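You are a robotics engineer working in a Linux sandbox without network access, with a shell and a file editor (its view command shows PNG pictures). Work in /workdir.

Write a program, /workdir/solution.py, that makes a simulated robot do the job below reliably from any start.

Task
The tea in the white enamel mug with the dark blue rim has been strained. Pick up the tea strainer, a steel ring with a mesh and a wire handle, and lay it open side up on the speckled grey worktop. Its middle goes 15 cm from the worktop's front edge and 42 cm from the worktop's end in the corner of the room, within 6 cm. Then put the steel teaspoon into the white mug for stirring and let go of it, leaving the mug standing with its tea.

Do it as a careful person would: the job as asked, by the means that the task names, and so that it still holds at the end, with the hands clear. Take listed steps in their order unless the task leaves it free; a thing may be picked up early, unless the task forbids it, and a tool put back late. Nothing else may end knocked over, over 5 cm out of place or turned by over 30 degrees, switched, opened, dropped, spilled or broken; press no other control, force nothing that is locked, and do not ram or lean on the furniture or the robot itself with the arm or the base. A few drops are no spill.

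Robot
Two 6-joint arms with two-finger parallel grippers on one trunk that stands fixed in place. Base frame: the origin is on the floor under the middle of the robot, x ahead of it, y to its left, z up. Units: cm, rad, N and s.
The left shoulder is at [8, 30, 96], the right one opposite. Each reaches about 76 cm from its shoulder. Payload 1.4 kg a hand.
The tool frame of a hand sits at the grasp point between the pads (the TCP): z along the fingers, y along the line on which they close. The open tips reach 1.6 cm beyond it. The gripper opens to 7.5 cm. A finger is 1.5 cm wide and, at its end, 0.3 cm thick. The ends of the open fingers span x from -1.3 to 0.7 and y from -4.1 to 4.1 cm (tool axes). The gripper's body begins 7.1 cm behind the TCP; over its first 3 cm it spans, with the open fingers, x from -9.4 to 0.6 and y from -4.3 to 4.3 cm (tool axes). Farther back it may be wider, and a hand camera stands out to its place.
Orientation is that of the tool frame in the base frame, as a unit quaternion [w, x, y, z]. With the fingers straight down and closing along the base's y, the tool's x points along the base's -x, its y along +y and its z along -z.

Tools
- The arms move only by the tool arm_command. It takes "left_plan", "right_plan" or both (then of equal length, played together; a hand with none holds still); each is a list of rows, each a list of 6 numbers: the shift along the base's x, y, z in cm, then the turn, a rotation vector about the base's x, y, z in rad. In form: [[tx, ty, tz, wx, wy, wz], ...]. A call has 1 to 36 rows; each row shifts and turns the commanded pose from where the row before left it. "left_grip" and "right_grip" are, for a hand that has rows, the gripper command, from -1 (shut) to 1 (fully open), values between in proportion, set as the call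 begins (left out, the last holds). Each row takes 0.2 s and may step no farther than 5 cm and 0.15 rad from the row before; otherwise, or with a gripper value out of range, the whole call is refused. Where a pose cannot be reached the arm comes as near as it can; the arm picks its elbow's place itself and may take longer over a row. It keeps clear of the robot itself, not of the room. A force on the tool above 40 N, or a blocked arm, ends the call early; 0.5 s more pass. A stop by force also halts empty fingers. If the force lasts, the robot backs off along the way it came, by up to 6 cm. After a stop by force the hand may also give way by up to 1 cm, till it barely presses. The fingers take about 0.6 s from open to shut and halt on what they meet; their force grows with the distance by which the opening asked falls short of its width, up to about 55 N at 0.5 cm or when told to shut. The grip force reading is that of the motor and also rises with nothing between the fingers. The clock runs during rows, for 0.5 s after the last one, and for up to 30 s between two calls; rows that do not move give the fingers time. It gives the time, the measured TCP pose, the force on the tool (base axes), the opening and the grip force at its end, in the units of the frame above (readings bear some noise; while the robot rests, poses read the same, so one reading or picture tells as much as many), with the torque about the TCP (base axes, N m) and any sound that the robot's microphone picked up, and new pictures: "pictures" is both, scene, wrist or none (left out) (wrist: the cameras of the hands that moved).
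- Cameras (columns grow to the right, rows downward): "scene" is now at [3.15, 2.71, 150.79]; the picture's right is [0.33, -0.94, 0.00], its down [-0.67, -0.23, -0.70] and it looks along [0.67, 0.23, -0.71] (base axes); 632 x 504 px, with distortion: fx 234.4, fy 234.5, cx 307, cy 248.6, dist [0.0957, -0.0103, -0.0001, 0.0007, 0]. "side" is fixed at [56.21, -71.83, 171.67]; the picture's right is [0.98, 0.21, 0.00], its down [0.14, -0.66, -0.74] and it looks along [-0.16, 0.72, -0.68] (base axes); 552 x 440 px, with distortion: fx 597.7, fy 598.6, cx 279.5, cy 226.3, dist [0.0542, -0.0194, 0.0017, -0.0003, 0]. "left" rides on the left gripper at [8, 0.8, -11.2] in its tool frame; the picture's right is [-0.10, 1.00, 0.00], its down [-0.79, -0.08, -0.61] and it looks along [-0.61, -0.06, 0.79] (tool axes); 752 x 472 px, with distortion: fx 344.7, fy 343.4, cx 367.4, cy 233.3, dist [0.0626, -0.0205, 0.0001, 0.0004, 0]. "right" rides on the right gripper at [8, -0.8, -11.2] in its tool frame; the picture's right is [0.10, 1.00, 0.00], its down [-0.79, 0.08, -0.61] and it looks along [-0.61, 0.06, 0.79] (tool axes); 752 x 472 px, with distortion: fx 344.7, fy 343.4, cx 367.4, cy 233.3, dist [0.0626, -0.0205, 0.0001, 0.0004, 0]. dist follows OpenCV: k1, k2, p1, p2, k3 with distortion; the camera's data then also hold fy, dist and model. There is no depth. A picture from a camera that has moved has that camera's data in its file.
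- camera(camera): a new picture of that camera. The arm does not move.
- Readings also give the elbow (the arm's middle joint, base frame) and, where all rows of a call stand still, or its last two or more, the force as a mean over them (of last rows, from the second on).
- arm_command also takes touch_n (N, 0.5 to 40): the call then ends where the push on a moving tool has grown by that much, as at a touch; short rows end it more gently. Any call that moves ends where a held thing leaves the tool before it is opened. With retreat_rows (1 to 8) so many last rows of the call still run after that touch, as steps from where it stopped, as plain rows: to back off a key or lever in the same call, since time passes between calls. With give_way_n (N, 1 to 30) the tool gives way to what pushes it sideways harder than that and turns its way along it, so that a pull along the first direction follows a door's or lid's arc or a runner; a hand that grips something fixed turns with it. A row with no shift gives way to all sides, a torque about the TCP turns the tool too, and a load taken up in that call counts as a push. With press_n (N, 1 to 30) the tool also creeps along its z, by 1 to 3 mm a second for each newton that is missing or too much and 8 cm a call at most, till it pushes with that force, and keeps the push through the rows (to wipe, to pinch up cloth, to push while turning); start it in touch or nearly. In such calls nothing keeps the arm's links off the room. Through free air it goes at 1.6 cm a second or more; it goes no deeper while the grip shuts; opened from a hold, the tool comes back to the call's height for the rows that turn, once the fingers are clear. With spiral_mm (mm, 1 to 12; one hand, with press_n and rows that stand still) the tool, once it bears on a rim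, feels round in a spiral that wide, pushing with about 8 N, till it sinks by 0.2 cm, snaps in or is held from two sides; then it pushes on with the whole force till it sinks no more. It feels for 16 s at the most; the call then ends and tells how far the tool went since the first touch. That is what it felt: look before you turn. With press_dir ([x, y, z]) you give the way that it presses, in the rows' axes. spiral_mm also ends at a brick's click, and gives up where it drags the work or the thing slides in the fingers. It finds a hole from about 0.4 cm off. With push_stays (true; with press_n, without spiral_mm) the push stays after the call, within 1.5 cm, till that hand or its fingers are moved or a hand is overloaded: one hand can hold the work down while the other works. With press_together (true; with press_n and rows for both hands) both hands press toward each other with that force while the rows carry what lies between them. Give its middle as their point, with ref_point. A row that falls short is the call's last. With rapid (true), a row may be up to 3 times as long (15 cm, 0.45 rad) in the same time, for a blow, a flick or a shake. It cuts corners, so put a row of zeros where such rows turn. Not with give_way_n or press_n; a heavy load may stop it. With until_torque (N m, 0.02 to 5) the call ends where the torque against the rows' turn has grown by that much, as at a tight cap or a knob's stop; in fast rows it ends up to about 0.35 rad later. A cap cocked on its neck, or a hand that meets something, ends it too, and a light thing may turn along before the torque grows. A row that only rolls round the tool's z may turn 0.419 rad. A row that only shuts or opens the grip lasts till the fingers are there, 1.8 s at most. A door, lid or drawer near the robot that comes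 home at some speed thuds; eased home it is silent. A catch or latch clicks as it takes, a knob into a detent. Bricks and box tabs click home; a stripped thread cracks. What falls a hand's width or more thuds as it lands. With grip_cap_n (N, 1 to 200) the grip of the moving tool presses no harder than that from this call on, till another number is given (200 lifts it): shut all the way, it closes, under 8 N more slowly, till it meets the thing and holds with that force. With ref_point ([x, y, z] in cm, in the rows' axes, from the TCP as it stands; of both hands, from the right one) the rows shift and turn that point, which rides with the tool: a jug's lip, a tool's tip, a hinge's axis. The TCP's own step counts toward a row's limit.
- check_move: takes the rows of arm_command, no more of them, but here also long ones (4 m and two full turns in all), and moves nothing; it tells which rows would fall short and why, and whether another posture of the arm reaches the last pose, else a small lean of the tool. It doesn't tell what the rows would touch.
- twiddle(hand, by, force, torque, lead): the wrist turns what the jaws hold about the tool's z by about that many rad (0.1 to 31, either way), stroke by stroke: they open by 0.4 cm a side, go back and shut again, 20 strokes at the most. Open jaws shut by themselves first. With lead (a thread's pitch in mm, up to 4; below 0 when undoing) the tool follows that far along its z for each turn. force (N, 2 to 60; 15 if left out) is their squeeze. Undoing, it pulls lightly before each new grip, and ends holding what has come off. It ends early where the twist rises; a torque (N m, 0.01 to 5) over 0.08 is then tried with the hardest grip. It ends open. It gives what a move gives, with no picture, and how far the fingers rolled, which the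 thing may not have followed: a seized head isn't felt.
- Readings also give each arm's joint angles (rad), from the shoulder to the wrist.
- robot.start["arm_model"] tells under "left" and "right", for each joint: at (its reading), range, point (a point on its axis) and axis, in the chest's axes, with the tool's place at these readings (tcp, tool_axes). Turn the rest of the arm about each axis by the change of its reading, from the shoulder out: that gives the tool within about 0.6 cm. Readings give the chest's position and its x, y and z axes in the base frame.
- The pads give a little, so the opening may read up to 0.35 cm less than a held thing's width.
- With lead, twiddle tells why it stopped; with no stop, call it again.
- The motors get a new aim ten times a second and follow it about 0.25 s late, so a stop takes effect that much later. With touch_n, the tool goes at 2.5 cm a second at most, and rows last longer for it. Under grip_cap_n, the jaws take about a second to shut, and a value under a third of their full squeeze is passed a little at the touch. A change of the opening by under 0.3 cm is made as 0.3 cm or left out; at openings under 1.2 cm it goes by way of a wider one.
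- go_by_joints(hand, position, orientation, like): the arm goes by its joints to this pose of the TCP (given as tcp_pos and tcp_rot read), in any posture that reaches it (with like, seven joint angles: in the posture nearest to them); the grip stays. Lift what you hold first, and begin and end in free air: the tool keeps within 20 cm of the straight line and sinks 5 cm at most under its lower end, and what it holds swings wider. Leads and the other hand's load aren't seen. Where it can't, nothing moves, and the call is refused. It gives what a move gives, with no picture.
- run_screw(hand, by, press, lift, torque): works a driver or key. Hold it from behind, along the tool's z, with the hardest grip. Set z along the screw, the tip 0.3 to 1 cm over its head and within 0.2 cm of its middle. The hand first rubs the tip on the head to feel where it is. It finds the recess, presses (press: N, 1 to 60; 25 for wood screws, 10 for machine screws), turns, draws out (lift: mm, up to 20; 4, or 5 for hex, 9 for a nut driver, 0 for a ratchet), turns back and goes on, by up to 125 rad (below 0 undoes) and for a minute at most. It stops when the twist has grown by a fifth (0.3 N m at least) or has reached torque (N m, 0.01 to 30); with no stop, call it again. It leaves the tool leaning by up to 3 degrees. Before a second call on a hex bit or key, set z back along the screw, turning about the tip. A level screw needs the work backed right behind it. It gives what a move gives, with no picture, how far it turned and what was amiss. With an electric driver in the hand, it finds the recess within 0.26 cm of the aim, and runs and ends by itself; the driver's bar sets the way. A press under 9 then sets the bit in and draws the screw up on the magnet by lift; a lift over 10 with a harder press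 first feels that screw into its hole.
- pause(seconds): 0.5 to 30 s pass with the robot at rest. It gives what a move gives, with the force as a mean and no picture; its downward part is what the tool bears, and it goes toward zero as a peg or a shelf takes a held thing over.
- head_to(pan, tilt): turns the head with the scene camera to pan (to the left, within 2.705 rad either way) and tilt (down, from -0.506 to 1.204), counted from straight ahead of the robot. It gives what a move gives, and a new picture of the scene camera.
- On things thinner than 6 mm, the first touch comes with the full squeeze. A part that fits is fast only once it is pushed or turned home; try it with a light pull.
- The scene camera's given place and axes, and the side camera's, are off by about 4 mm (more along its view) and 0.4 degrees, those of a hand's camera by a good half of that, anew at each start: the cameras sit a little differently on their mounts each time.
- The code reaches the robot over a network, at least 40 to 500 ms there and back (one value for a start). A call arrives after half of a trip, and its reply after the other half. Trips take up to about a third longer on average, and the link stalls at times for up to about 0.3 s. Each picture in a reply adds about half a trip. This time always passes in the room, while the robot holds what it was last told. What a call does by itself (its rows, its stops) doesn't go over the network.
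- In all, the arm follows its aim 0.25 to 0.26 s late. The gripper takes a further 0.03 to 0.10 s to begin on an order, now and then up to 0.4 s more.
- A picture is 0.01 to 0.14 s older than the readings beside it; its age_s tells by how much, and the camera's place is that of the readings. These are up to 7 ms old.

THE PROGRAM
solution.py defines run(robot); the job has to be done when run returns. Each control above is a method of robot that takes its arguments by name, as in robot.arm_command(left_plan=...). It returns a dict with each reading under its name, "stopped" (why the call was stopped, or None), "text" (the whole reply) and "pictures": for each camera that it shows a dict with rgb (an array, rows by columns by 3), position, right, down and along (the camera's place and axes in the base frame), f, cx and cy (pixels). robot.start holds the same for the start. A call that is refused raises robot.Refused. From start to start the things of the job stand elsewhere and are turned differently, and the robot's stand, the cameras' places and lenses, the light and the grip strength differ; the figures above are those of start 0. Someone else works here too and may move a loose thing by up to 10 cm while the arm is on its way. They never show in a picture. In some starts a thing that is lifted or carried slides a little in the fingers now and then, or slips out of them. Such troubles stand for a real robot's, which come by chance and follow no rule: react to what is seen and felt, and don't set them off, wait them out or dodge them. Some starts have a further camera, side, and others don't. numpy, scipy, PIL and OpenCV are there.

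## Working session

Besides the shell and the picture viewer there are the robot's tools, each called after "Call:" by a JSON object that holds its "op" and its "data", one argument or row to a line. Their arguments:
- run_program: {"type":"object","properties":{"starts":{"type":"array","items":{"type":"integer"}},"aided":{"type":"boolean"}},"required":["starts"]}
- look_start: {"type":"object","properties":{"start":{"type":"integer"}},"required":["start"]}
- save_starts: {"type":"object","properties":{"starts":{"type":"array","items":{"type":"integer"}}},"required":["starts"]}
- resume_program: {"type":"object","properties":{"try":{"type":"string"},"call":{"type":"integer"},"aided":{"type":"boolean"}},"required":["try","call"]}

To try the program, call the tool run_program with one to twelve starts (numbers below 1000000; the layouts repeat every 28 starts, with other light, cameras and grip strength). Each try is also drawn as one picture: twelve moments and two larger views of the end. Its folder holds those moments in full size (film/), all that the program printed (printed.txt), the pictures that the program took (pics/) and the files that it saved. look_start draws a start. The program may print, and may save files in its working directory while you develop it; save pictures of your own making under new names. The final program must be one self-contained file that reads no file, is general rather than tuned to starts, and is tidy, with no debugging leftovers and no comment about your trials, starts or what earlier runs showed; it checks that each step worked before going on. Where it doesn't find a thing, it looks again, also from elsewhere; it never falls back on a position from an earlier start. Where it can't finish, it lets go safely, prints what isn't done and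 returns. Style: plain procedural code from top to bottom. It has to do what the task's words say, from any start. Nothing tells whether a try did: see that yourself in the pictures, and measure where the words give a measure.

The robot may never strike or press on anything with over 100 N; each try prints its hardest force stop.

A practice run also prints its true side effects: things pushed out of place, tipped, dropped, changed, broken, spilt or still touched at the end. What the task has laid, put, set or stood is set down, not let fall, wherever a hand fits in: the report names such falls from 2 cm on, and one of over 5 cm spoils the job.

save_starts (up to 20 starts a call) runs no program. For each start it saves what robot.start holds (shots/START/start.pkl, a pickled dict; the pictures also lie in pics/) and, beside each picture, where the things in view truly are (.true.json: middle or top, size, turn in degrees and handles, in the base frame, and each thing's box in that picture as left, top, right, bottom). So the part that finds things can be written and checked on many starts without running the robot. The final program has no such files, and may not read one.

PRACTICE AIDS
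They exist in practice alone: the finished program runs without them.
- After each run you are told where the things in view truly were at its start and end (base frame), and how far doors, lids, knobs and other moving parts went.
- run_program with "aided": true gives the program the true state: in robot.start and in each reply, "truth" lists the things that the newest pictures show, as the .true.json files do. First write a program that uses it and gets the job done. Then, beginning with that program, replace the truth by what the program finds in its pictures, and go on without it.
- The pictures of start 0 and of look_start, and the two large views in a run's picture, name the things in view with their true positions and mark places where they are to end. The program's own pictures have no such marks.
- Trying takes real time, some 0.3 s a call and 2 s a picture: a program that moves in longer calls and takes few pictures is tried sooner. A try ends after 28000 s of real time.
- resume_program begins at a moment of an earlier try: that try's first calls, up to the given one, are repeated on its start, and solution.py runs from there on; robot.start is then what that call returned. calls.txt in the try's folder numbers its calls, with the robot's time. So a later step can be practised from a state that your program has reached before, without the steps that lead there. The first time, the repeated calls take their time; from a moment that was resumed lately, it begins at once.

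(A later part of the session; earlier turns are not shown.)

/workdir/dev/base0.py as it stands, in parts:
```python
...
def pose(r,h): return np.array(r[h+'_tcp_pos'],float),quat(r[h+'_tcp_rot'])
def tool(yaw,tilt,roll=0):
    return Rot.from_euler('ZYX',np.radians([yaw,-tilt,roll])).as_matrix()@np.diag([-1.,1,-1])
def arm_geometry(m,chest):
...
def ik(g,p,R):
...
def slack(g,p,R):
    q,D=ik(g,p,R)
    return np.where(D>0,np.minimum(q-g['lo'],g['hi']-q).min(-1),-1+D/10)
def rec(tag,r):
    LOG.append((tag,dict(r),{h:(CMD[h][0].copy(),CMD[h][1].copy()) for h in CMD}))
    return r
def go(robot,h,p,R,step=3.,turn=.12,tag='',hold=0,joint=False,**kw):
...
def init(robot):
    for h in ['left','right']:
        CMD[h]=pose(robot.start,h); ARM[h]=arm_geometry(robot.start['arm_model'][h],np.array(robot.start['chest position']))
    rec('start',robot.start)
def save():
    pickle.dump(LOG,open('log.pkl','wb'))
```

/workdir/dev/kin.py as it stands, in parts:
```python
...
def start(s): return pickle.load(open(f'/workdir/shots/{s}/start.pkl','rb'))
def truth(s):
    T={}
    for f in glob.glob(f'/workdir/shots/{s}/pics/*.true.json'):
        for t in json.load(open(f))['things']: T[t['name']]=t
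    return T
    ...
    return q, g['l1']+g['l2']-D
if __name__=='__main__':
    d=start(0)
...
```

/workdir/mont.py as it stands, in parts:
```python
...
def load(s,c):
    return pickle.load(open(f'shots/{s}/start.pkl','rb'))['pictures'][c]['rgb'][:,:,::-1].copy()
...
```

```bash
cd /workdir && cat dev/base0.py > solution.py; cat >> solution.py <<'E'
def run(robot):
    init(robot)
    T={t['name']:t for t in robot.start['truth']}
    m=np.array(T['tea strainer']['centre']); s=np.array(T['teaspoon']['centre'])
    r=rec('head',robot.head_to(pan=0.,tilt=0.9))
    def frame(z,y):
        z=np.array(z,float);z/=np.linalg.norm(z);y=np.array(y,float);y-=z*(y@z);y/=np.linalg.norm(y);return np.c_[np.cross(y,z),y,z]
    go(robot,'left',[35,25,112],tool(-20,45),joint=True)
    go(robot,'left',[33,-8,124],frame([0.2,-1,0.1],[0.7,0,-0.7]),joint=True,pictures='both',tag='side')
    go(robot,'left',[33,-8,124],frame([0.2,-1,0.1],[0.7,0,0.7]),joint=True,pictures='both',tag='top',grip=-0.2)
    go(robot,'left',[m[0]-4,m[1]+10,108],tool(-50,45),joint=True,pictures='wrist',tag='l1',grip=1)
    go(robot,'left',[m[0],m[1]+10,104],tool(-90,35),joint=True,pictures='both',tag='l2')
    go(robot,'left',[m[0],m[1]+9,102],tool(-90,30),pictures='wrist',tag='l3')
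    for i in range(4): go(robot,'left',[m[0]+.3*(i+1),m[1]+9,102],tool(-90,30))
    for i in range(4): go(robot,'left',[m[0]+.9-.3*i,m[1]+9,102],tool(-90,30))
    go(robot,'left',[m[0]-4,m[1]+10,108],tool(-50,45),joint=True)
    go(robot,'left',[m[0]-10,m[1]+5,101],tool(-15,50),joint=True,pictures='wrist',tag='l4')
    go(robot,'left',[30,28,108],tool(-20,45),joint=True)
    go(robot,'right',[35,-30,108],tool(10,45),joint=True,pictures='wrist',tag='r0')
    go(robot,'right',[s[0]-15,s[1]-3,104],tool(20,20),joint=True,pictures='wrist',tag='r1')
    go(robot,'right',[s[0]-6,s[1],101],tool(0,35),pictures='both',tag='r2')
    go(robot,'right',[s[0]-4,s[1]+.5,96],tool(-7,35),pictures='wrist',tag='r3')
    go(robot,'right',[s[0]-5,s[1]-6,97],tool(70,45),pictures='wrist',tag='r4')
    save()
E
cat > dev/fake.py <<'E'
import sys,json; sys.path.insert(0,'dev'); sys.path.insert(0,'.')
from kin import start,truth
import solution as S
class F:
    def __init__(s,n): s.start=start(n); s.start['truth']=list(truth(n).values())
    def __getattr__(s,k): return lambda **kw: s.start
S.save=lambda:0
S.run(F(int(sys.argv[1])))
E
python3 dev/fake.py 0 | grep UNR
```

```text
(no output)
```

Call:
{"op": "run_program", "data": {
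  "starts": [0],
  "aided": true
}}

```text
start 0: the program ran to its end; ended at 47 s after 23 calls; force stops 0; side effects: none; picture: runs/004_start0/film.png
truly, at the start (base frame, cm): tea strainer middle [44.7, 0.1, 100.7], turned -90.0 degrees; store unit worktop top [63.4, -8.0, 91.0], turned -90.0 degrees; teaspoon middle [58.8, -13.9, 91.7], turned -7.0 degrees; enamel mug middle [45.0, -1.7, 95.0], turned -80.0 degrees; mug middle [51.1, 29.0, 95.7], turned -90.0 degrees; marker pen middle [45.0, -50.0, 91.9], turned -20.0 degrees; folded cleaning cloth middle [48.0, -30.0, 91.3], its own corners [[39.9, -21.8, 91.1], [39.8, -22.5, 91.3], [40.3, -22.4, 91.4], [40.6, -22.1, 91.6]], 26% lying open; batch card middle [46.0, -65.0, 91.0], its own corners [[41.8, -58.9, 91.0], [42.7, -71.6, 91.0], [50.2, -71.1, 91.0], [49.3, -58.4, 91.0]], 100% lying open; kettle switch middle [60.3, 38.3, 94.8], turned to 0.0 degrees (shut 0.0, open 14.0); top store unit drawer middle [57.2, 35.7, 77.9], slid to 0.0 (shut 0.0, open 47.5); kettle middle [70.0, 40.7, 102.4], turned -90.0 degrees; labelled sachet middle [63.0, -40.0, 91.4]; kettle lid middle [70.1, 43.5, 112.5], turned to -0.0 degrees (shut 0.0, open 82.0); right store unit cupboard drawer middle [57.2, -54.1, 77.9], slid to 0.0 (shut 0.0, open 47.5); kettle base middle [70.0, 43.8, 92.1], turned -90.0 degrees
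truly, at the end (base frame, cm): tea strainer middle [44.7, 0.1, 100.7], turned -90.0 degrees; store unit worktop top [63.4, -8.0, 91.0], turned -90.0 degrees; teaspoon middle [58.1, -6.5, 91.7], turned -2.0 degrees; enamel mug middle [45.0, -1.7, 95.0], turned -80.0 degrees; folded cleaning cloth middle [48.0, -30.0, 91.3], its own corners [[39.9, -21.8, 91.1], [39.8, -22.5, 91.3], [40.3, -22.4, 91.4], [40.6, -22.1, 91.6]], 26% lying open; labelled sachet middle [63.0, -27.0, 91.4]; left store unit cupboard drawer middle [57.2, -10.4, 77.9], slid to 0.0 (shut 0.0, open 47.5); labelled sachet middle [63.0, -40.0, 91.4]; mug middle [51.1, 29.0, 95.7], turned -90.0 degrees; water jug middle [76.0, -10.0, 101.5], turned -90.0 degrees; funnel middle [78.0, -32.0, 97.2], turned -90.0 degrees; marker pen middle [45.0, -50.0, 91.9], turned -20.0 degrees; kettle switch middle [60.3, 38.3, 94.8], turned to 0.0 degrees (shut 0.0, open 14.0); ink pad middle [70.0, -54.0, 91.8], turned -90.0 degrees; right store unit cupboard drawer middle [57.2, -54.1, 77.9], slid to 0.0 (shut 0.0, open 47.5); top store unit drawer middle [57.2, 35.7, 77.9], slid to 0.0 (shut 0.0, open 47.5)
truly, parts that move: kettle switch turns from 0 (shut) to 14 (open) degrees: 0 at the start, 0 to 0 on the way, 0 at the end; top store unit drawer slides from 0 (shut) to 475 (open) mm: 0 at the start, 0 to 0 on the way, 0 at the end; kettle lid turns from 0 (shut) to 82 (open) degrees: -0 at the start, -0 to -0 on the way, -0 at the end; right store unit cupboard drawer slides from 0 (shut) to 475 (open) mm: 0 at the start, 0 to 0 on the way, 0 at the end; left store unit cupboard drawer slides from 0 (shut) to 475 (open) mm: 0 at the start, 0 to 0 on the way, 0 at the end
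.  -8. 124.] err [0.12 0.3  0.39] [-0.4 -0.7  0.6] F [1.0, 0.4, 1.0] open 7.5 0.1 None 
4 top left t 12.9 cmd [ 33.  -8. 124.] err [ 0.1  -0.15  0.06] [ 0.   0.3 -0.1] F [4.5, -2.7, 2.4] open 3.01 0.1 None 
5 l1 left t 17.0 cmd [ 40.7  10.1 108. ] err [-0.33 -0.17  0.06] [-0.2 -0.2 -0.7] F [-1.2, -0.6, -0.8] open 7.5 0.0 None 
6 l2 left t 19.4 cmd [ 44.7  10.1 104. ] err [-0.13 -0.11  0.11] [ 0.  -0.7  0.1] F [-4.4, 0.2, -1.5] open 7.5 0.1 None 
7 l3 left t 20.5 cmd [ 44.7   9.1 102. ] err [-0.04 -0.02  0.42] [-0.7 -0.4 -0.2] F [-1.5, 1.4, -0.9] open 7.5 0.0 None 
8  left t 21.5 cmd [ 45.    9.1 102. ] err [-0.13 -0.05  0.17] [-0.5 -0.2 -0.1] F [-5.3, 2.1, -3.6] open 7.5 0.0 None 
9  left t 22.4 cmd [ 45.3   9.1 102. ] err [-0.15 -0.15  0.24] [-0.5 -0.4 -0.1] F [-10.4, 3.8, -5.5] open 7.5 0.1 None 
10  left t 23.4 cmd [ 45.6   9.1 102. ] err [-0.18 -0.06  0.26] [-0.5 -0.3  0.1] F [-10.5, 3.6, -6.3] open 7.5 0.0 None 
11  left t 24.2 cmd [ 45.9   9.1 102. ] err [-0.24 -0.14  0.3 ] [-0.4 -0.3 -0.1] F [-9.7, 2.5, -4.3] open 7.5 0.1 None 
12  left t 25.1 cmd [ 45.6   9.1 102. ] err [-0.03 -0.17 -0.08] [-0.3  0.1 -0.1] F [7.1, -1.6, 3.2] open 7.5 0.1 None 
13  left t 26.0 cmd [ 45.3   9.1 102. ] err [ 0.06 -0.19 -0.65] [ 0.   0.9 -0.3] F [7.1, -1.9, 2.8] open 7.5 0.0 None 
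14  left t 26.9 cmd [ 45.    9.1 102. ] err [ 0.11 -0.22 -0.39] [-0.2  0.5 -0.1] F [11.0, -3.5, 5.1] open 7.5 0.1 None 
15  left t 27.8 cmd [ 44.7   9.1 102. ] err [ 0.06 -0.17 -0.41] [-0.2  0.6 -0.2] F [10.1, -3.2, 5.5] open 7.5 0.0 None 
16  left t 30.5 cmd [ 40.7  10.1 108. ] err [ 0.03 -0.12 -0.1 ] [ 0.   0.5 -0.3] F [5.6, -1.2, 3.4] open 7.5 0.1 None 
17 l4 left t 32.8 cmd [ 34.7   5.1 101. ] err [ 0.03 -0.08 -0.19] [ 0.3  0.6 -0.1] F [4.5, -4.8, 2.7] open 7.5 0.0 None 
18  left t 36.1 cmd [ 30.  28. 108.] err [ 0.14 -0.05 -0.26] [-0.   0.6 -0.1] F [1.2, 0.9, -1.4] open 7.5 0.1 None 
19 r0 right t 38.8 cmd [ 35. -30. 108.] err [-0.22 -0.17  0.  ] [-0.1  0.5 -0.2] F [-0.7, 0.2, -0.9] open 7.5 0.1 None 
20 r1 right t 41.2 cmd [ 43.8 -16.9 104. ] err [-0.17 -0.01  0.1 ] [ 0.6 -0.5  0.2] F [-8.2, -3.6, -5.0] open 7.5 0.1 None 
21 r2 right t 42.8 cmd [ 52.8 -13.9 101. ] err [-0.49 -0.28  0.14] [-0.   0.6  0.1] F [-2.8, -1.3, -0.3] open 7.5 0.0 None 
22 r3 right t 44.0 cmd [ 54.8 -13.4  96. ] err [-0.14  0.    0.77] [ 0.1 -0.5  0.4] F [-9.0, -4.5, -2.5] open 7.5 0.1 None 
23 r4 right t 47.2 cmd [ 53.8 -19.9  97. ] err [-0.12  0.08  0.32] [-0.2 -0.6 -0.1] F [-8.7, 1.1, -3.3] open 7.5 0.0 None
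```

```bash
cd /workdir && cat > dev/show.py <<'E'
import sys,pickle,cv2,numpy as np,glob
def log(run):
    return pickle.load(open(glob.glob(f'/workdir/runs/{int(run):03d}_*/log.pkl')[0],'rb'))
def grid(ims,n,out,sc=1):
    h=max(i.shape[0] for i in ims);w=max(i.shape[1] for i in ims)
    ims=[cv2.copyMakeBorder(i if i.ndim==3 else cv2.cvtColor(i,cv2.COLOR_GRAY2BGR),0,h-i.shape[0],0,w-i.shape[1],0) for i in ims]
    while len(ims)%n: ims.append(ims[0]*0)
    g=np.vstack([np.hstack(ims[i:i+n]) for i in range(0,len(ims),n)])
    cv2.imwrite(out,cv2.resize(g,None,fx=sc,fy=sc,interpolation=cv2.INTER_AREA if sc<1 else cv2.INTER_CUBIC))
def proj(c,P):
    R=np.array([c['right'],c['down'],c['along']]);X=(np.atleast_2d(P)-c['position'])@R.T
    K=np.array([[c['f'],0,c['cx']],[0,c['fy'],c['cy']],[0,0,1]])
    return cv2.projectPoints(X,np.zeros(3),np.zeros(3),K,np.array(c['dist']))[0][:,0]
if __name__=='__main__':
    L=log(sys.argv[1]);ims=[]
    for i,(t,r,c) in enumerate(L):
        for cam,p in r['pictures'].items():
            if cam in('left','right') and (t in sys.argv[2:] or str(i) in sys.argv[2:]):
                im=p['rgb'][:,:,::-1].copy()
                for th in r.get('truth',[]):
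                    if th['name'] in('tea strainer','teaspoon'):
                        for q in [th['centre']]+th['handles']: cv2.drawMarker(im,tuple(int(x) for x in np.clip(proj(p,q)[0],-999,999)),(0,0,255),0,12)
                im=im[::-1,::-1].copy();cv2.putText(im,f'{i} {t}',(5,20),0,.7,(0,0,255),2);ims.append(im)
    grid(ims,2,'/workdir/v/a.png')
E
python3 dev/show.py 4 l1 l2 l3 l4 r0 r1 r2 r4
python3 - <<'E'
import sys; sys.path.insert(0,'dev')
from show import *
from base0 import *
L=log(4);ims=[]
for t,r,c in L:
    if t in('side','top'):
        p,R=pose(r,'left');cam=r['pictures']['scene']
        a,z=np.meshgrid(np.arange(-18,14,.05),np.arange(-30,5,.05))
        P=np.stack([a,0*a,z],-1) if t=='side' else np.stack([0*a-4.4,a,z],-1)
        uv=proj(cam,P.reshape(-1,3)@R.T+p).reshape(*a.shape,2).astype(np.float32)
        im=cv2.remap(cam['rgb'][:,:,::-1].copy(),uv[...,0],uv[...,1],cv2.INTER_CUBIC)
        im=(255*(im/255)**.6).astype(np.uint8)
        for i in range(-16,14,2):
            for j in range(-30,5,2): cv2.circle(im,((i+18)*20,(j+30)*20),3 if i%10==0 and j%10==0 else 1,(0,0,255),-1)
        ims.append(im)
grid(ims,2,'v/b.png')
E
```

```text
(no output)
```

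View /workdir/v/a.png

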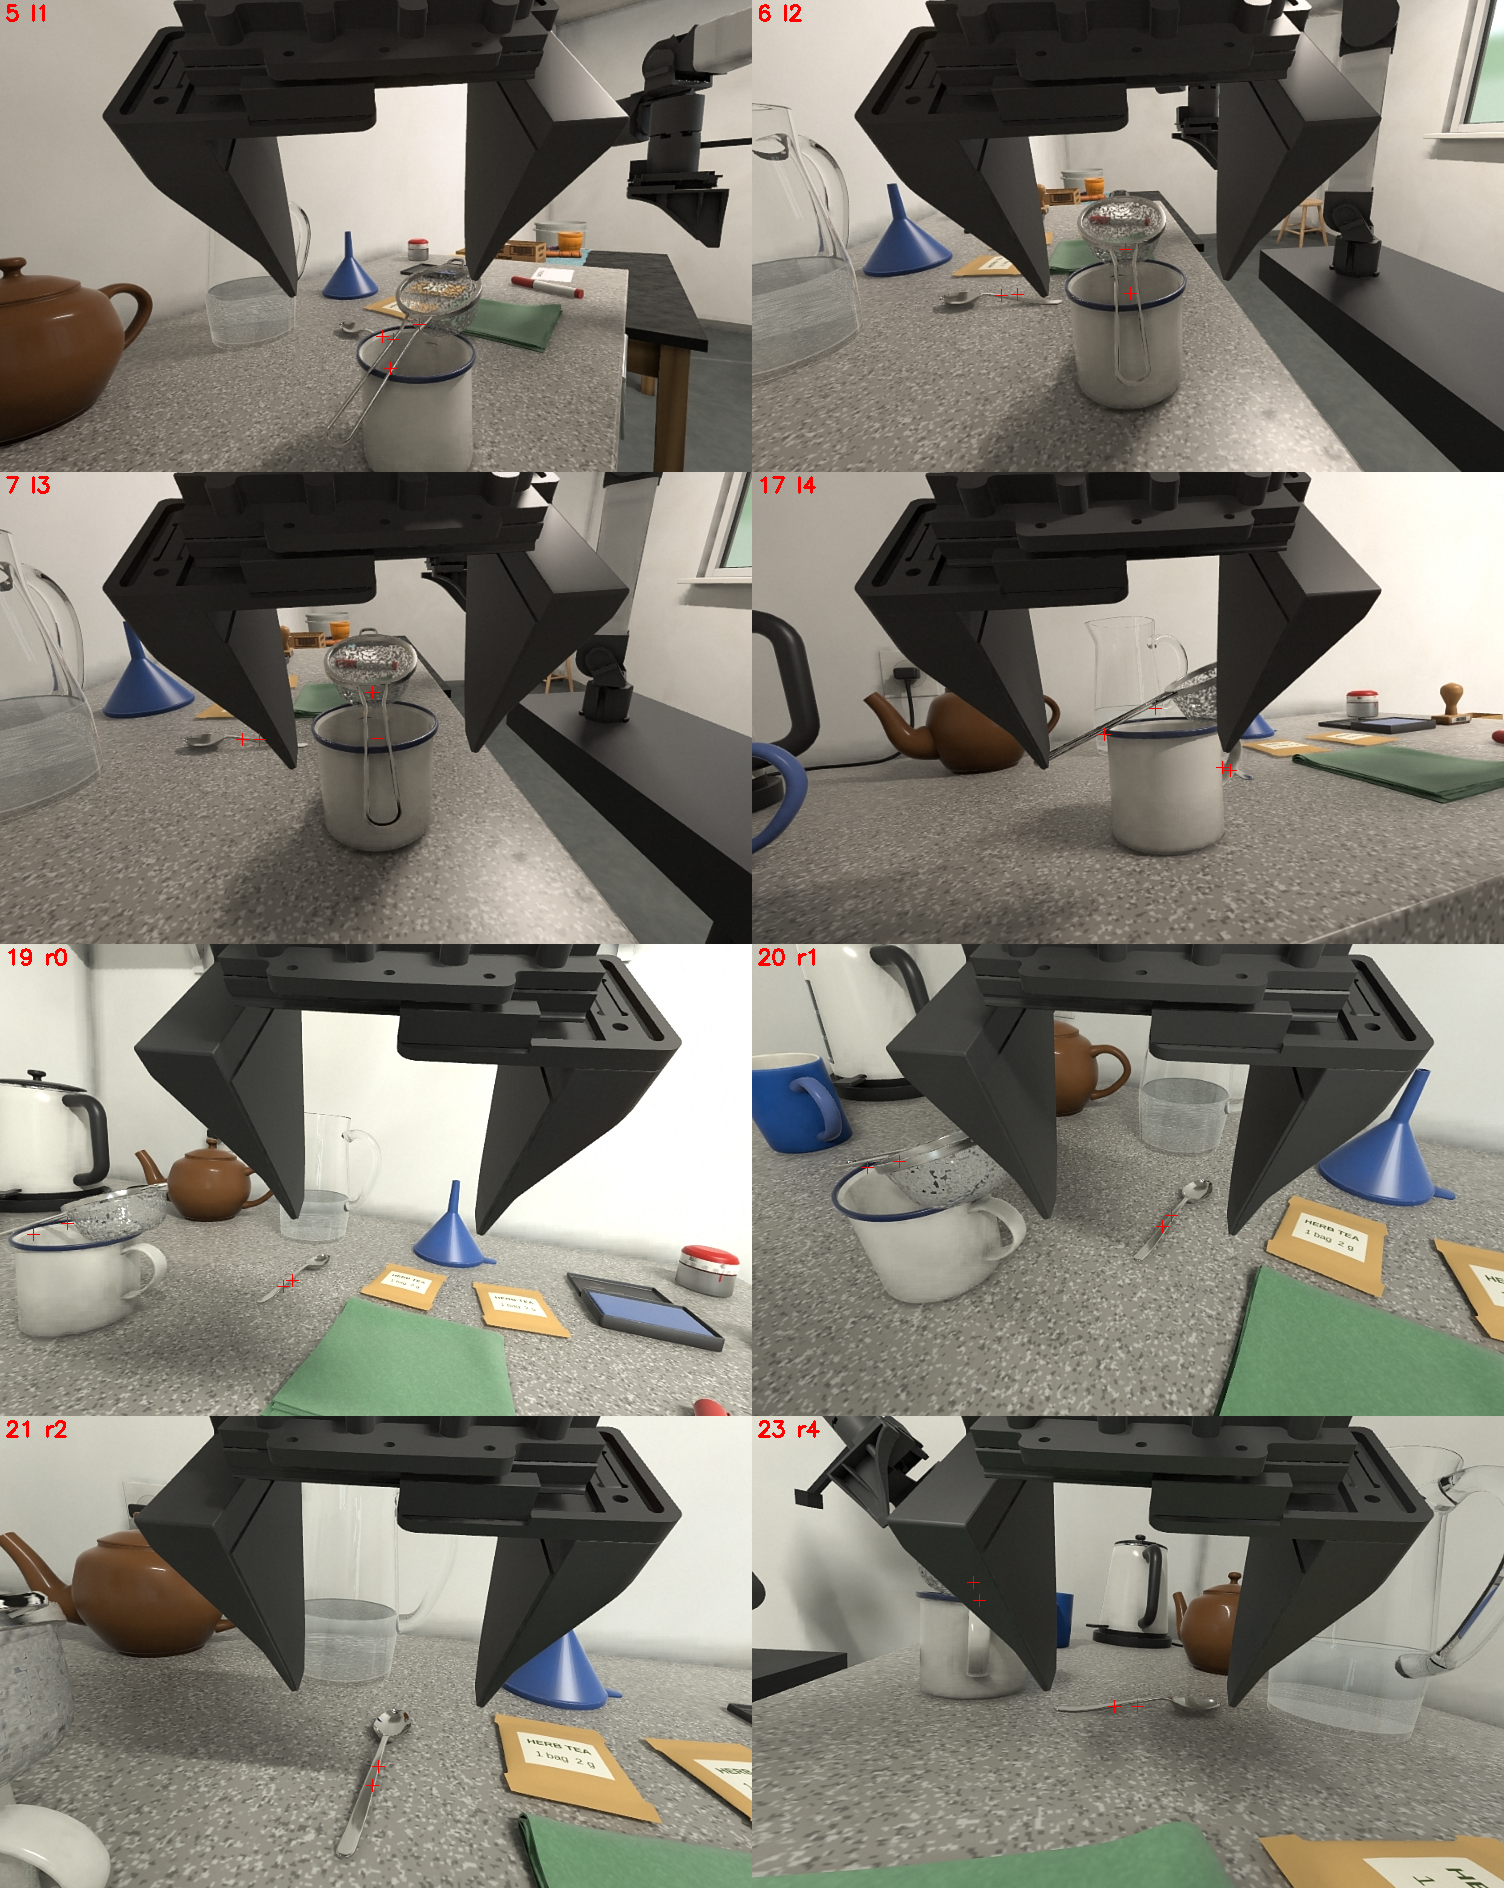

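View /workdir/v/b.png

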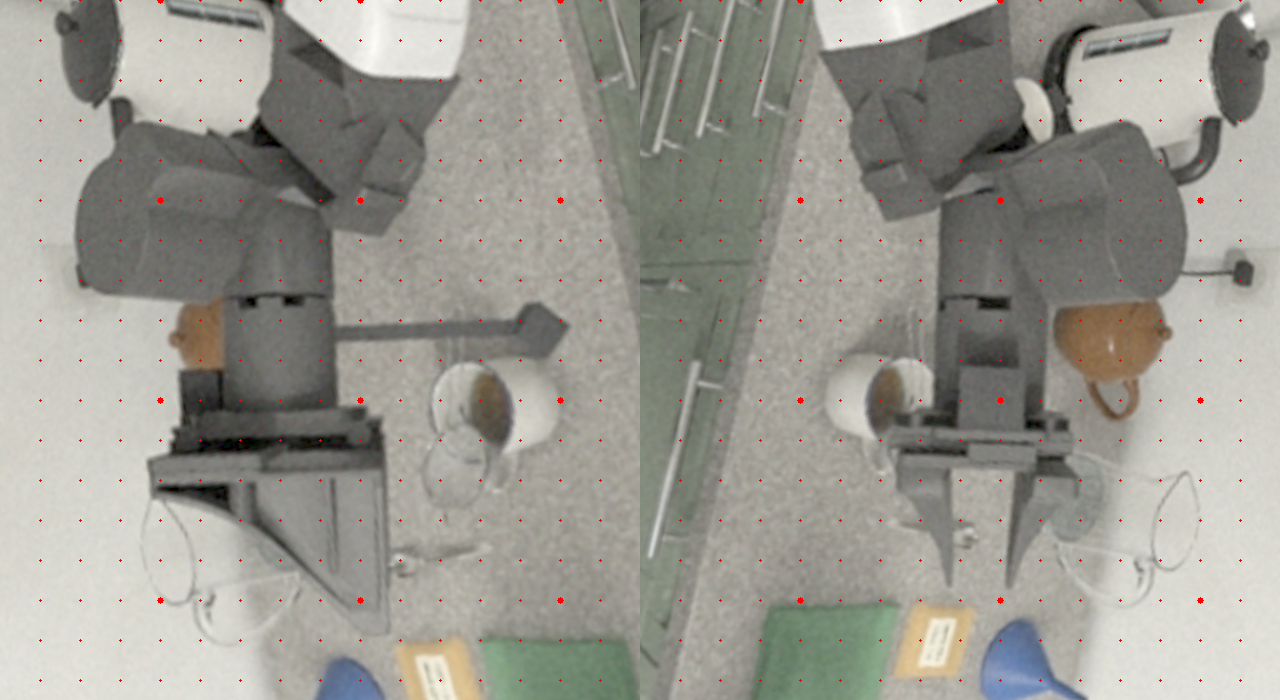

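```bash
cd /workdir && python3 - <<'E'
import sys; sys.path.insert(0,'dev')
from show import *
from kin import start,truth
ims=[]
for s in [3,6,8,13,15,16]:
    d=start(s);T=truth(s)
    for h in ['left','right']:
        c=d['pictures'][h];im=c['rgb'][:,:,::-1].copy()
        top=T['store unit worktop']['top'];x=top[0]-29.8
        def line(P):
            P=np.array(P);ok=((P-c['position'])@c['along'])>0.55*np.linalg.norm(P-c['position'],axis=1)
            if ok.sum()>1: cv2.polylines(im,[proj(c,P[ok]).round().astype(np.int32)],False,(0,0,255),1)
        line([[x,y,91] for y in np.arange(-80,62)])
        for e in (-69.6,69.6): line([[xx,top[1]+e,91] for xx in np.arange(x,x+60)])
        m=T['enamel mug']['centre'];a=np.linspace(0,6.283,40)
        line(np.c_[m[0]-.28+4.3*np.cos(a),m[1]+1.57+4.3*np.sin(a),a*0+98.8])
        k=np.array(T['folded cleaning cloth']['corners']);line(np.vstack([np.linspace(k[i-1],k[i],10) for i in range(4)]))
        ims.append(im[::-1,::-1][100:400].copy())
grid(ims,2,'v/a.png',0.8)
E
```

```text
(no output)
```

View /workdir/v/a.png

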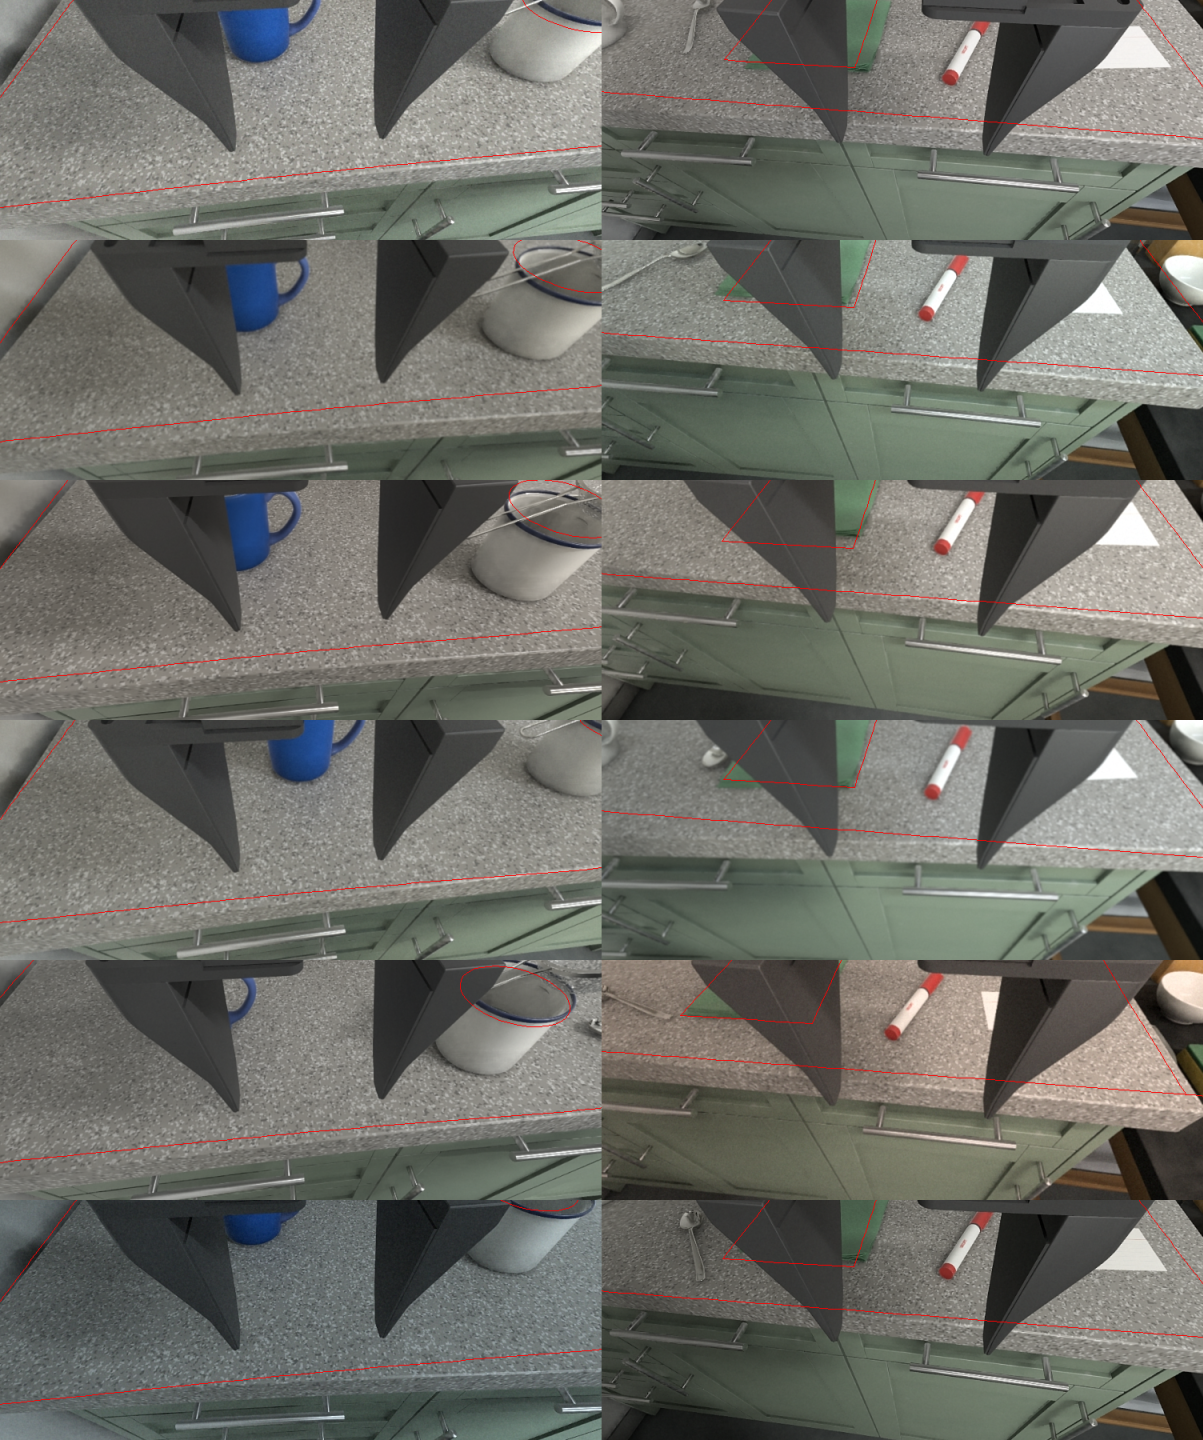

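```bash
cd /workdir && cat >> dev/show.py <<'E'
def plane_view(c,o,u,v,ur,vr,res=40,dots=True):
    a,b=np.meshgrid(np.arange(ur[0],ur[1],1/res),np.arange(vr[1],vr[0],-1/res))
    P=np.array(o)+a[...,None]*np.array(u)+b[...,None]*np.array(v)
    uv=proj(c,P.reshape(-1,3)).reshape(*a.shape,2).astype(np.float32)
    im=cv2.remap(c['rgb'][:,:,::-1].copy(),uv[...,0],uv[...,1],cv2.INTER_CUBIC)
    if dots:
        for i in range(ur[0],ur[1]):
            for j in range(vr[0],vr[1]+1): cv2.circle(im,((i-ur[0])*res,(vr[1]-j)*res),3 if i%5==0 and j%5==0 else 1,(0,0,255),-1)
    return im
E
python3 - <<'E'
import sys; sys.path.insert(0,'dev')
from show import *
L=log(4);P=lambda i,h:L[i][1]['pictures'][h]
a=np.radians(21);u=[0,np.cos(a),-np.sin(a)]
ims=[plane_view(P(17,'left'),[44.7,0,99],[0,1,0],[0,0,1],(-10,12),(-3,6)),
plane_view(P(20,'right'),[44.7,0,99],[0,1,0],[0,0,1],(-10,12),(-3,6)),
plane_view(P(7,'left'),[44.7,0,100.7],u,[1,0,0],(-10,12),(-4,5)),
plane_view(P(5,'left'),[44.7,0,100.7],u,[1,0,0],(-10,12),(-4,5))]
a=np.radians(-7);ims.append(plane_view(P(21,'right'),[58.8,-13.9,91.7],[np.cos(a),np.sin(a),0],[-np.sin(a),np.cos(a),0],(-9,9),(-2,2),48))
a=np.radians(-2);ims.append(plane_view(P(23,'right'),[58.1,-6.5,91.],[np.cos(a),np.sin(a),0],[0,0,1],(-9,9),(-1,3),48))
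cv2.imwrite('v/a.png',np.vstack([np.hstack(ims[:2]),np.hstack(ims[2:4]),cv2.copyMakeBorder(np.hstack(ims[4:]),0,0,0,32,0)]))
for i in (21,22,23): print([t for t in L[i][1]['truth'] if t['name']=='teaspoon'])
E
```

```text
[{'name': 'teaspoon', 'centre': [58.8, -13.9, 91.7], 'size': [14.0, 2.9, 1.4], 'yaw': -7.0, 'tilt': 0, 'foot_top_z': [91.0, 92.4], 'handles': [[56.9, -13.7, 91.7]]}]
[{'name': 'teaspoon', 'centre': [58.3, -8.8, 91.7], 'size': [14.0, 2.9, 1.4], 'yaw': -2.0, 'tilt': 10, 'foot_top_z': [90.7, 92.7], 'handles': [[56.4, -8.8, 91.7]]}]
[{'name': 'teaspoon', 'centre': [58.1, -6.5, 91.7], 'size': [14.0, 2.9, 1.4], 'yaw': -2.0, 'tilt': 5, 'foot_top_z': [90.9, 92.5], 'handles': [[56.2, -6.5, 91.7]]}]
```

View /workdir/v/a.png

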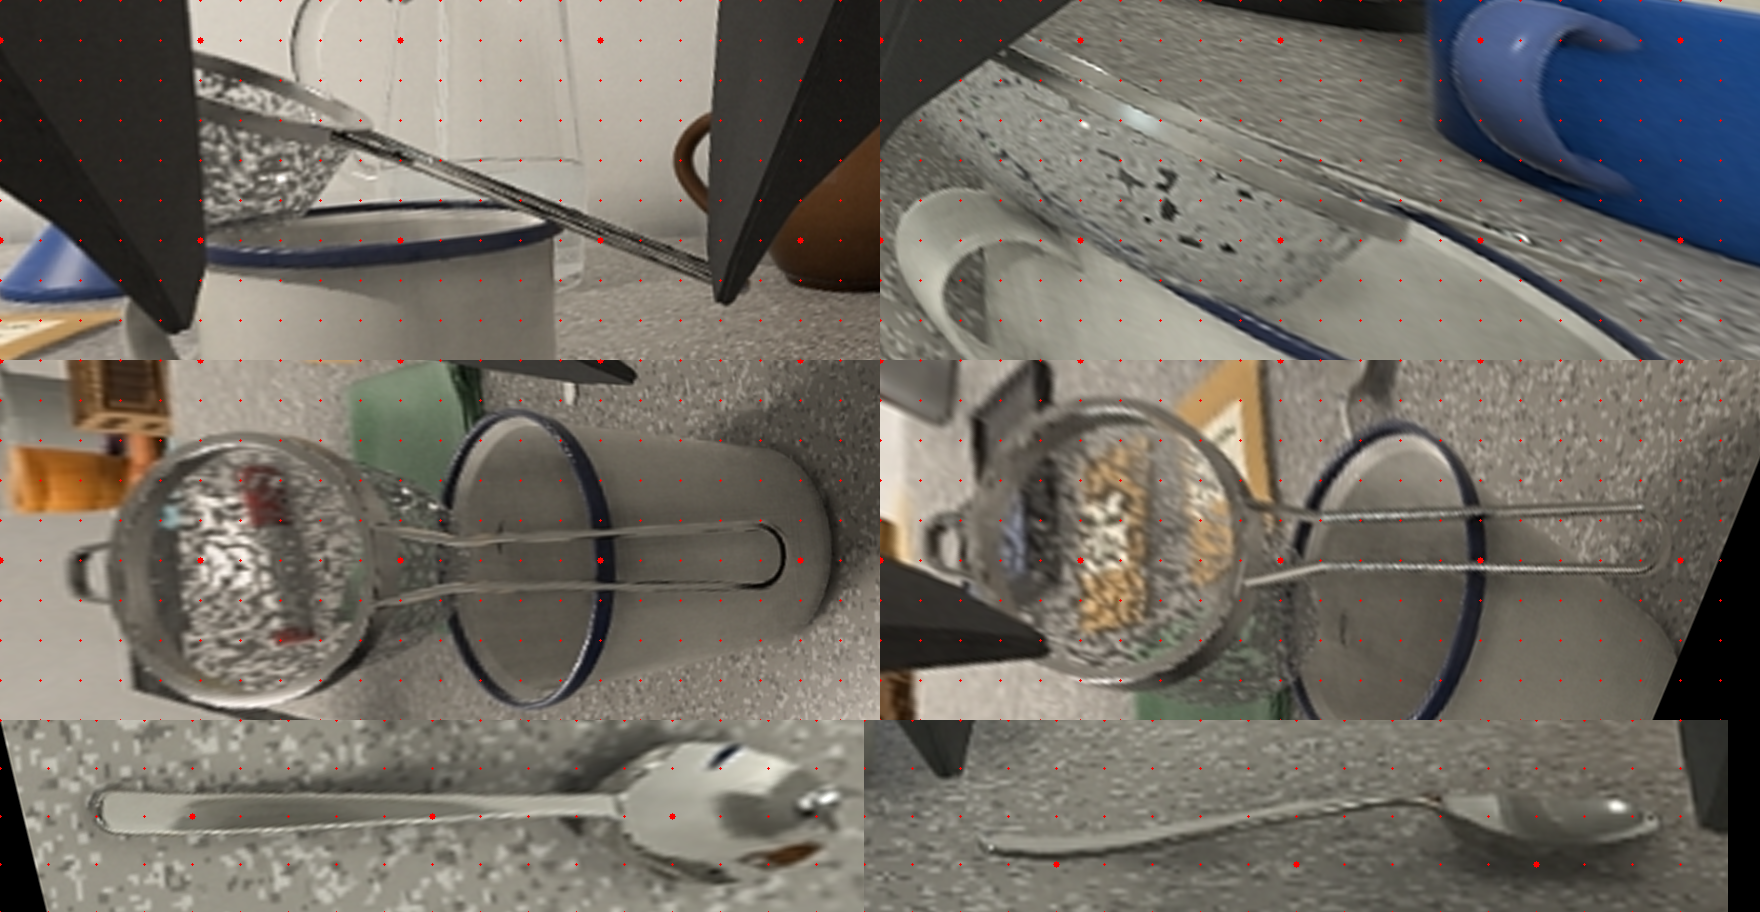

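```bash
cd /workdir && cat > dev/plan0.py <<'E'
from base0 import *
TOP=91.
FINGER=np.array([[0.35,1.3,0.3],[-0.5,0.5,0.3],[0.3,0.2,0.4],[-1.3,-0.4,0.4],[0.1,-1.4,0.6],[-2.2,-1.6,0.6],[-0.3,-3.3,1.0],[-3.6,-3.4,0.9],[-0.6,-5.8,1.35],[-3.4,-5.8,1.35],[-6.0,-5.8,1.1]])
HAND=np.array([[x,y,z,1.6] for x in (-1,-4.4,-7.9) for y in (-2.8,0,2.8) for z in (-7.3,-9.)]+[[-4.4,0,z,3.] for z in (-11,-14,-17)]+[[9.3,0,-13,1.9],[6.5,0,-13.3,1.],[4,0,-13.3,1.],[1,0,-13.3,1.]])
TIP=np.array([0.35,0,1.6])
def hand_balls(opening):
    f=[np.c_[FINGER[:,0],s*(opening/2+FINGER[:,2]),FINGER[:,1:]] for s in (-1,1)]
    return np.vstack(f+[HAND])
def body(g,p,R,opening,load=None):
    b=hand_balls(opening)
    if load is not None: b=np.vstack([b,load])
    c=p[:,None]+np.einsum('nij,kj->nki',R,b[:,:3])
    q=ik(g,p,R)[0]
    el=g['sh']+g['l1']*np.exp(1j*q[:,1]);w4=el+g['l2']*np.exp(1j*(q[:,1]+q[:,2]));link=np.exp(1j*q[:,1:4].sum(1))
    flat=np.stack([w4+link*(g['l3']-1.5+6j),w4+link*3j+link*2]+[w4+(el-w4)*t for t in (0,.2,.4,.6,.8,1)],1)
    arm=g['base']+np.stack([flat.real*np.cos(q[:,:1]),flat.real*np.sin(q[:,:1]),flat.imag],-1)
    return np.concatenate([c,arm],1),np.r_[b[:,3],[4.]*flat.shape[1]]
def corner(a,b): return np.hypot(np.maximum(a,0),np.maximum(b,0))+np.minimum(np.maximum(a,b),0)
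def gaps(world,c,r):
    top=(corner(world['front']-c[...,0],c[...,2]-TOP)-r).min(-1)
    rho=lambda xy: np.hypot(c[...,0]-xy[0],c[...,1]-xy[1])
    d=corner(np.abs(rho(world['mug'])-4.15)-.15,c[...,2]-TOP-8)
    for x,y,rad,h in world['posts']: d=np.minimum(d,corner(rho((x,y))-rad,c[...,2]-TOP-h))
    return top,(d-r).min(-1)
def world_of(T):
    e=lambda t:np.array([np.cos(np.radians(t['yaw'])),np.sin(np.radians(t['yaw']))])
    m=T['enamel mug'];b=T['mug'];top=T['store unit worktop']['top']
    mug=np.array(m['centre'][:2])-1.6*e(m);bl=np.array(b['centre'][:2])-1.9*e(b)
    return dict(front=top[0]-29.8,end=top[1]+69.6,mug=mug,posts=[(*bl,3.9,9.5),(*(bl+5*e(b)),1.2,8.5),(*(bl+6.7*e(b)),1.,8.),(*(mug+5.2*e(m)),1,7.3),(*(mug+6.6*e(m)),1,7),(top[0]+12.6,top[1]+.5,6,21),(top[0]+14,top[1]+25,7.5,12)])
def grid(*axes): return [a.ravel() for a in np.meshgrid(*axes,indexing='ij')]
DOWN=np.diag([-1.,1,-1])
E
cat > dev/t2.py <<'E'
import sys; sys.path.insert(0,'dev')
from plan0 import *
from kin import start,truth
d=start(0)
for h in ['left','right']: ARM[h]=arm_geometry(d['arm_model'][h],np.array([0,0,96.]))
for s in range(28):
    T=truth(s);W=world_of(T)
    S=Rot.from_euler('ZY',[-90,-21],degrees=True).as_matrix()   # x toward ring
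    ring=np.r_[W['mug']+[0,-3.8],102.2]
    along,yaw,roll,tilt=grid([10.5,11.5,12.3],np.arange(-10,31,5),np.arange(-50,51,5),np.arange(-50,50,5))
    R=S@Rot.from_euler('XZY',np.c_[roll,yaw,-tilt],degrees=True).as_matrix()@DOWN
    p=ring-along[:,None]*S[:,0]
    top,th=gaps(W,*body(ARM['left'],p,R,4.5))
    ok=(slack(ARM['left'],p,R)>.03)&(ik(ARM['left'],p,R)[1]>.8)&(top>1.2)&(th>1.)
    o=f'{s} {W["mug"].round()} '
    for y in (0,10,20,30):
        k=np.where(ok&(yaw==y))[0]
        if len(k): k=k[np.abs(roll[k])==np.abs(roll[k]).min()]; o+=f'| yaw{y}: roll {roll[k[0]]} tilt {tilt[k].min()}..{tilt[k].max()} '
    print(o)
E
python3 dev/t2.py
```

```text
0 [45. -0.] | yaw0: roll 0 tilt -5..45 | yaw10: roll 0 tilt -5..45 | yaw20: roll 0 tilt 0..45 | yaw30: roll 0 tilt 0..45 
1 [51. 11.] | yaw0: roll 0 tilt 15..45 | yaw10: roll 0 tilt 10..45 | yaw20: roll 0 tilt 10..45 | yaw30: roll 0 tilt 10..45 
2 [45.  6.] | yaw0: roll 0 tilt -15..45 | yaw10: roll 0 tilt -5..45 | yaw20: roll 0 tilt -5..45 | yaw30: roll 0 tilt 0..45 
3 [45.  3.] | yaw0: roll 0 tilt -10..45 | yaw10: roll 0 tilt -5..45 | yaw20: roll 0 tilt 0..45 | yaw30: roll 0 tilt 0..45 
4 [50.  8.] | yaw0: roll 0 tilt 5..45 | yaw10: roll 0 tilt 5..45 | yaw20: roll 0 tilt 5..45 | yaw30: roll 0 tilt 5..45 
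5 [50.  2.] | yaw0: roll 0 tilt 5..45 | yaw10: roll 0 tilt 10..45 | yaw20: roll 0 tilt 10..45 | yaw30: roll 0 tilt 10..45 
6 [42.  6.] | yaw0: roll 0 tilt -20..45 | yaw10: roll 0 tilt -10..45 | yaw20: roll 0 tilt -5..45 | yaw30: roll 0 tilt 0..45 
7 [50.  7.] | yaw0: roll 0 tilt 5..45 | yaw10: roll 0 tilt 5..45 | yaw20: roll 0 tilt 5..45 | yaw30: roll 0 tilt 5..45 
8 [42.  6.] | yaw0: roll 0 tilt -20..45 | yaw10: roll 0 tilt -10..45 | yaw20: roll 0 tilt -5..45 | yaw30: roll 0 tilt 0..45 
9 [53. 11.] | yaw0: roll 0 tilt 35..40 | yaw10: roll 0 tilt 20..45 | yaw20: roll 0 tilt 15..45 | yaw30: roll 0 tilt 15..45 
10 [50.  7.] | yaw0: roll 0 tilt 5..45 | yaw10: roll 0 tilt 5..45 | yaw20: roll 0 tilt 5..45 | yaw30: roll 0 tilt 5..45 
11 [50.  1.] | yaw0: roll 0 tilt 10..45 | yaw10: roll 0 tilt 10..45 | yaw20: roll 0 tilt 10..45 | yaw30: roll 0 tilt 10..45 
12 [50. -3.] | yaw0: roll 0 tilt 15..45 | yaw10: roll 0 tilt 15..45 | yaw20: roll 0 tilt 15..45 | yaw30: roll 0 tilt 15..45 
13 [45. -2.] | yaw0: roll 0 tilt -5..45 | yaw10: roll 0 tilt 0..45 | yaw20: roll 0 tilt 0..45 | yaw30: roll 0 tilt 0..45 
14 [58.  6.] | yaw0: roll 5 tilt 45..45 | yaw10: roll 0 tilt 40..45 | yaw20: roll 0 tilt 35..45 | yaw30: roll 0 tilt 30..45 
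15 [42. 11.] | yaw0: roll 0 tilt -25..45 | yaw10: roll 0 tilt -15..45 | yaw20: roll 0 tilt -5..45 | yaw30: roll 0 tilt 0..45 
16 [49.  6.] | yaw0: roll 0 tilt 0..45 | yaw10: roll 0 tilt 5..45 | yaw20: roll 0 tilt 5..45 | yaw30: roll 0 tilt 5..45 
17 [65.  2.] | yaw0: roll 20 tilt 40..45 | yaw10: roll 15 tilt 40..45 | yaw20: roll 5 tilt 45..45 | yaw30: roll 5 tilt 40..45 
18 [50.  1.] | yaw0: roll 0 tilt 10..45 | yaw10: roll 0 tilt 10..45 | yaw20: roll 0 tilt 10..45 | yaw30: roll 0 tilt 10..45 
19 [50.  1.] | yaw0: roll 0 tilt 10..45 | yaw10: roll 0 tilt 10..45 | yaw20: roll 0 tilt 10..45 | yaw30: roll 0 tilt 10..45 
20 [49.  6.] | yaw0: roll 0 tilt 0..45 | yaw10: roll 0 tilt 5..45 | yaw20: roll 0 tilt 5..45 | yaw30: roll 0 tilt 5..45 
21 [54.  6.] | yaw0: roll 0 tilt 30..45 | yaw10: roll 0 tilt 25..45 | yaw20: roll 0 tilt 20..45 | yaw30: roll 0 tilt 20..45 
22 [59.  6.] | yaw0: roll 10 tilt 30..45 | yaw10: roll 0 tilt 45..45 | yaw20: roll 0 tilt 35..45 | yaw30: roll 0 tilt 30..45 
23 [57.  6.] | yaw0: roll 5 tilt 35..45 | yaw10: roll 0 tilt 35..45 | yaw20: roll 0 tilt 30..45 | yaw30: roll 0 tilt 25..45 
24 [59.  6.] | yaw0: roll 10 tilt 30..45 | yaw10: roll 0 tilt 45..45 | yaw20: roll 0 tilt 35..45 | yaw30: roll 0 tilt 30..45 
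25 [50.  3.] | yaw0: roll 0 tilt 5..45 | yaw10: roll 0 tilt 5..45 | yaw20: roll 0 tilt 10..45 | yaw30: roll 0 tilt 10..45 
26 [50. -2.] | yaw0: roll 0 tilt 15..45 | yaw10: roll 0 tilt 15..45 | yaw20: roll 0 tilt 15..45 | yaw30: roll 0 tilt 15..45 
27 [50. 10.] | yaw0: roll 0 tilt 5..45 | yaw10: roll 0 tilt 5..45 | yaw20: roll 0 tilt 5..45 | yaw30: roll 0 tilt 5..45 
```

```bash
cd /workdir && python3 - <<'E'
import sys; sys.path.insert(0,'dev')
from show import *
from kin import start,truth
ims=[]
for s in range(8,28):
    T=truth(s);m=T['enamel mug']['centre']
    im=plane_view(start(s)['pictures']['scene'],[m[0]+8,m[1]-4,91.5],[0,-1,0],[1,0,0],(-20,26),(-18,16),8,False)
    cv2.putText(im,str(s),(5,20),0,.7,(0,0,255),2);ims.append(im)
grid(ims,5,'v/a.png')
E
```

```text
(no output)
```

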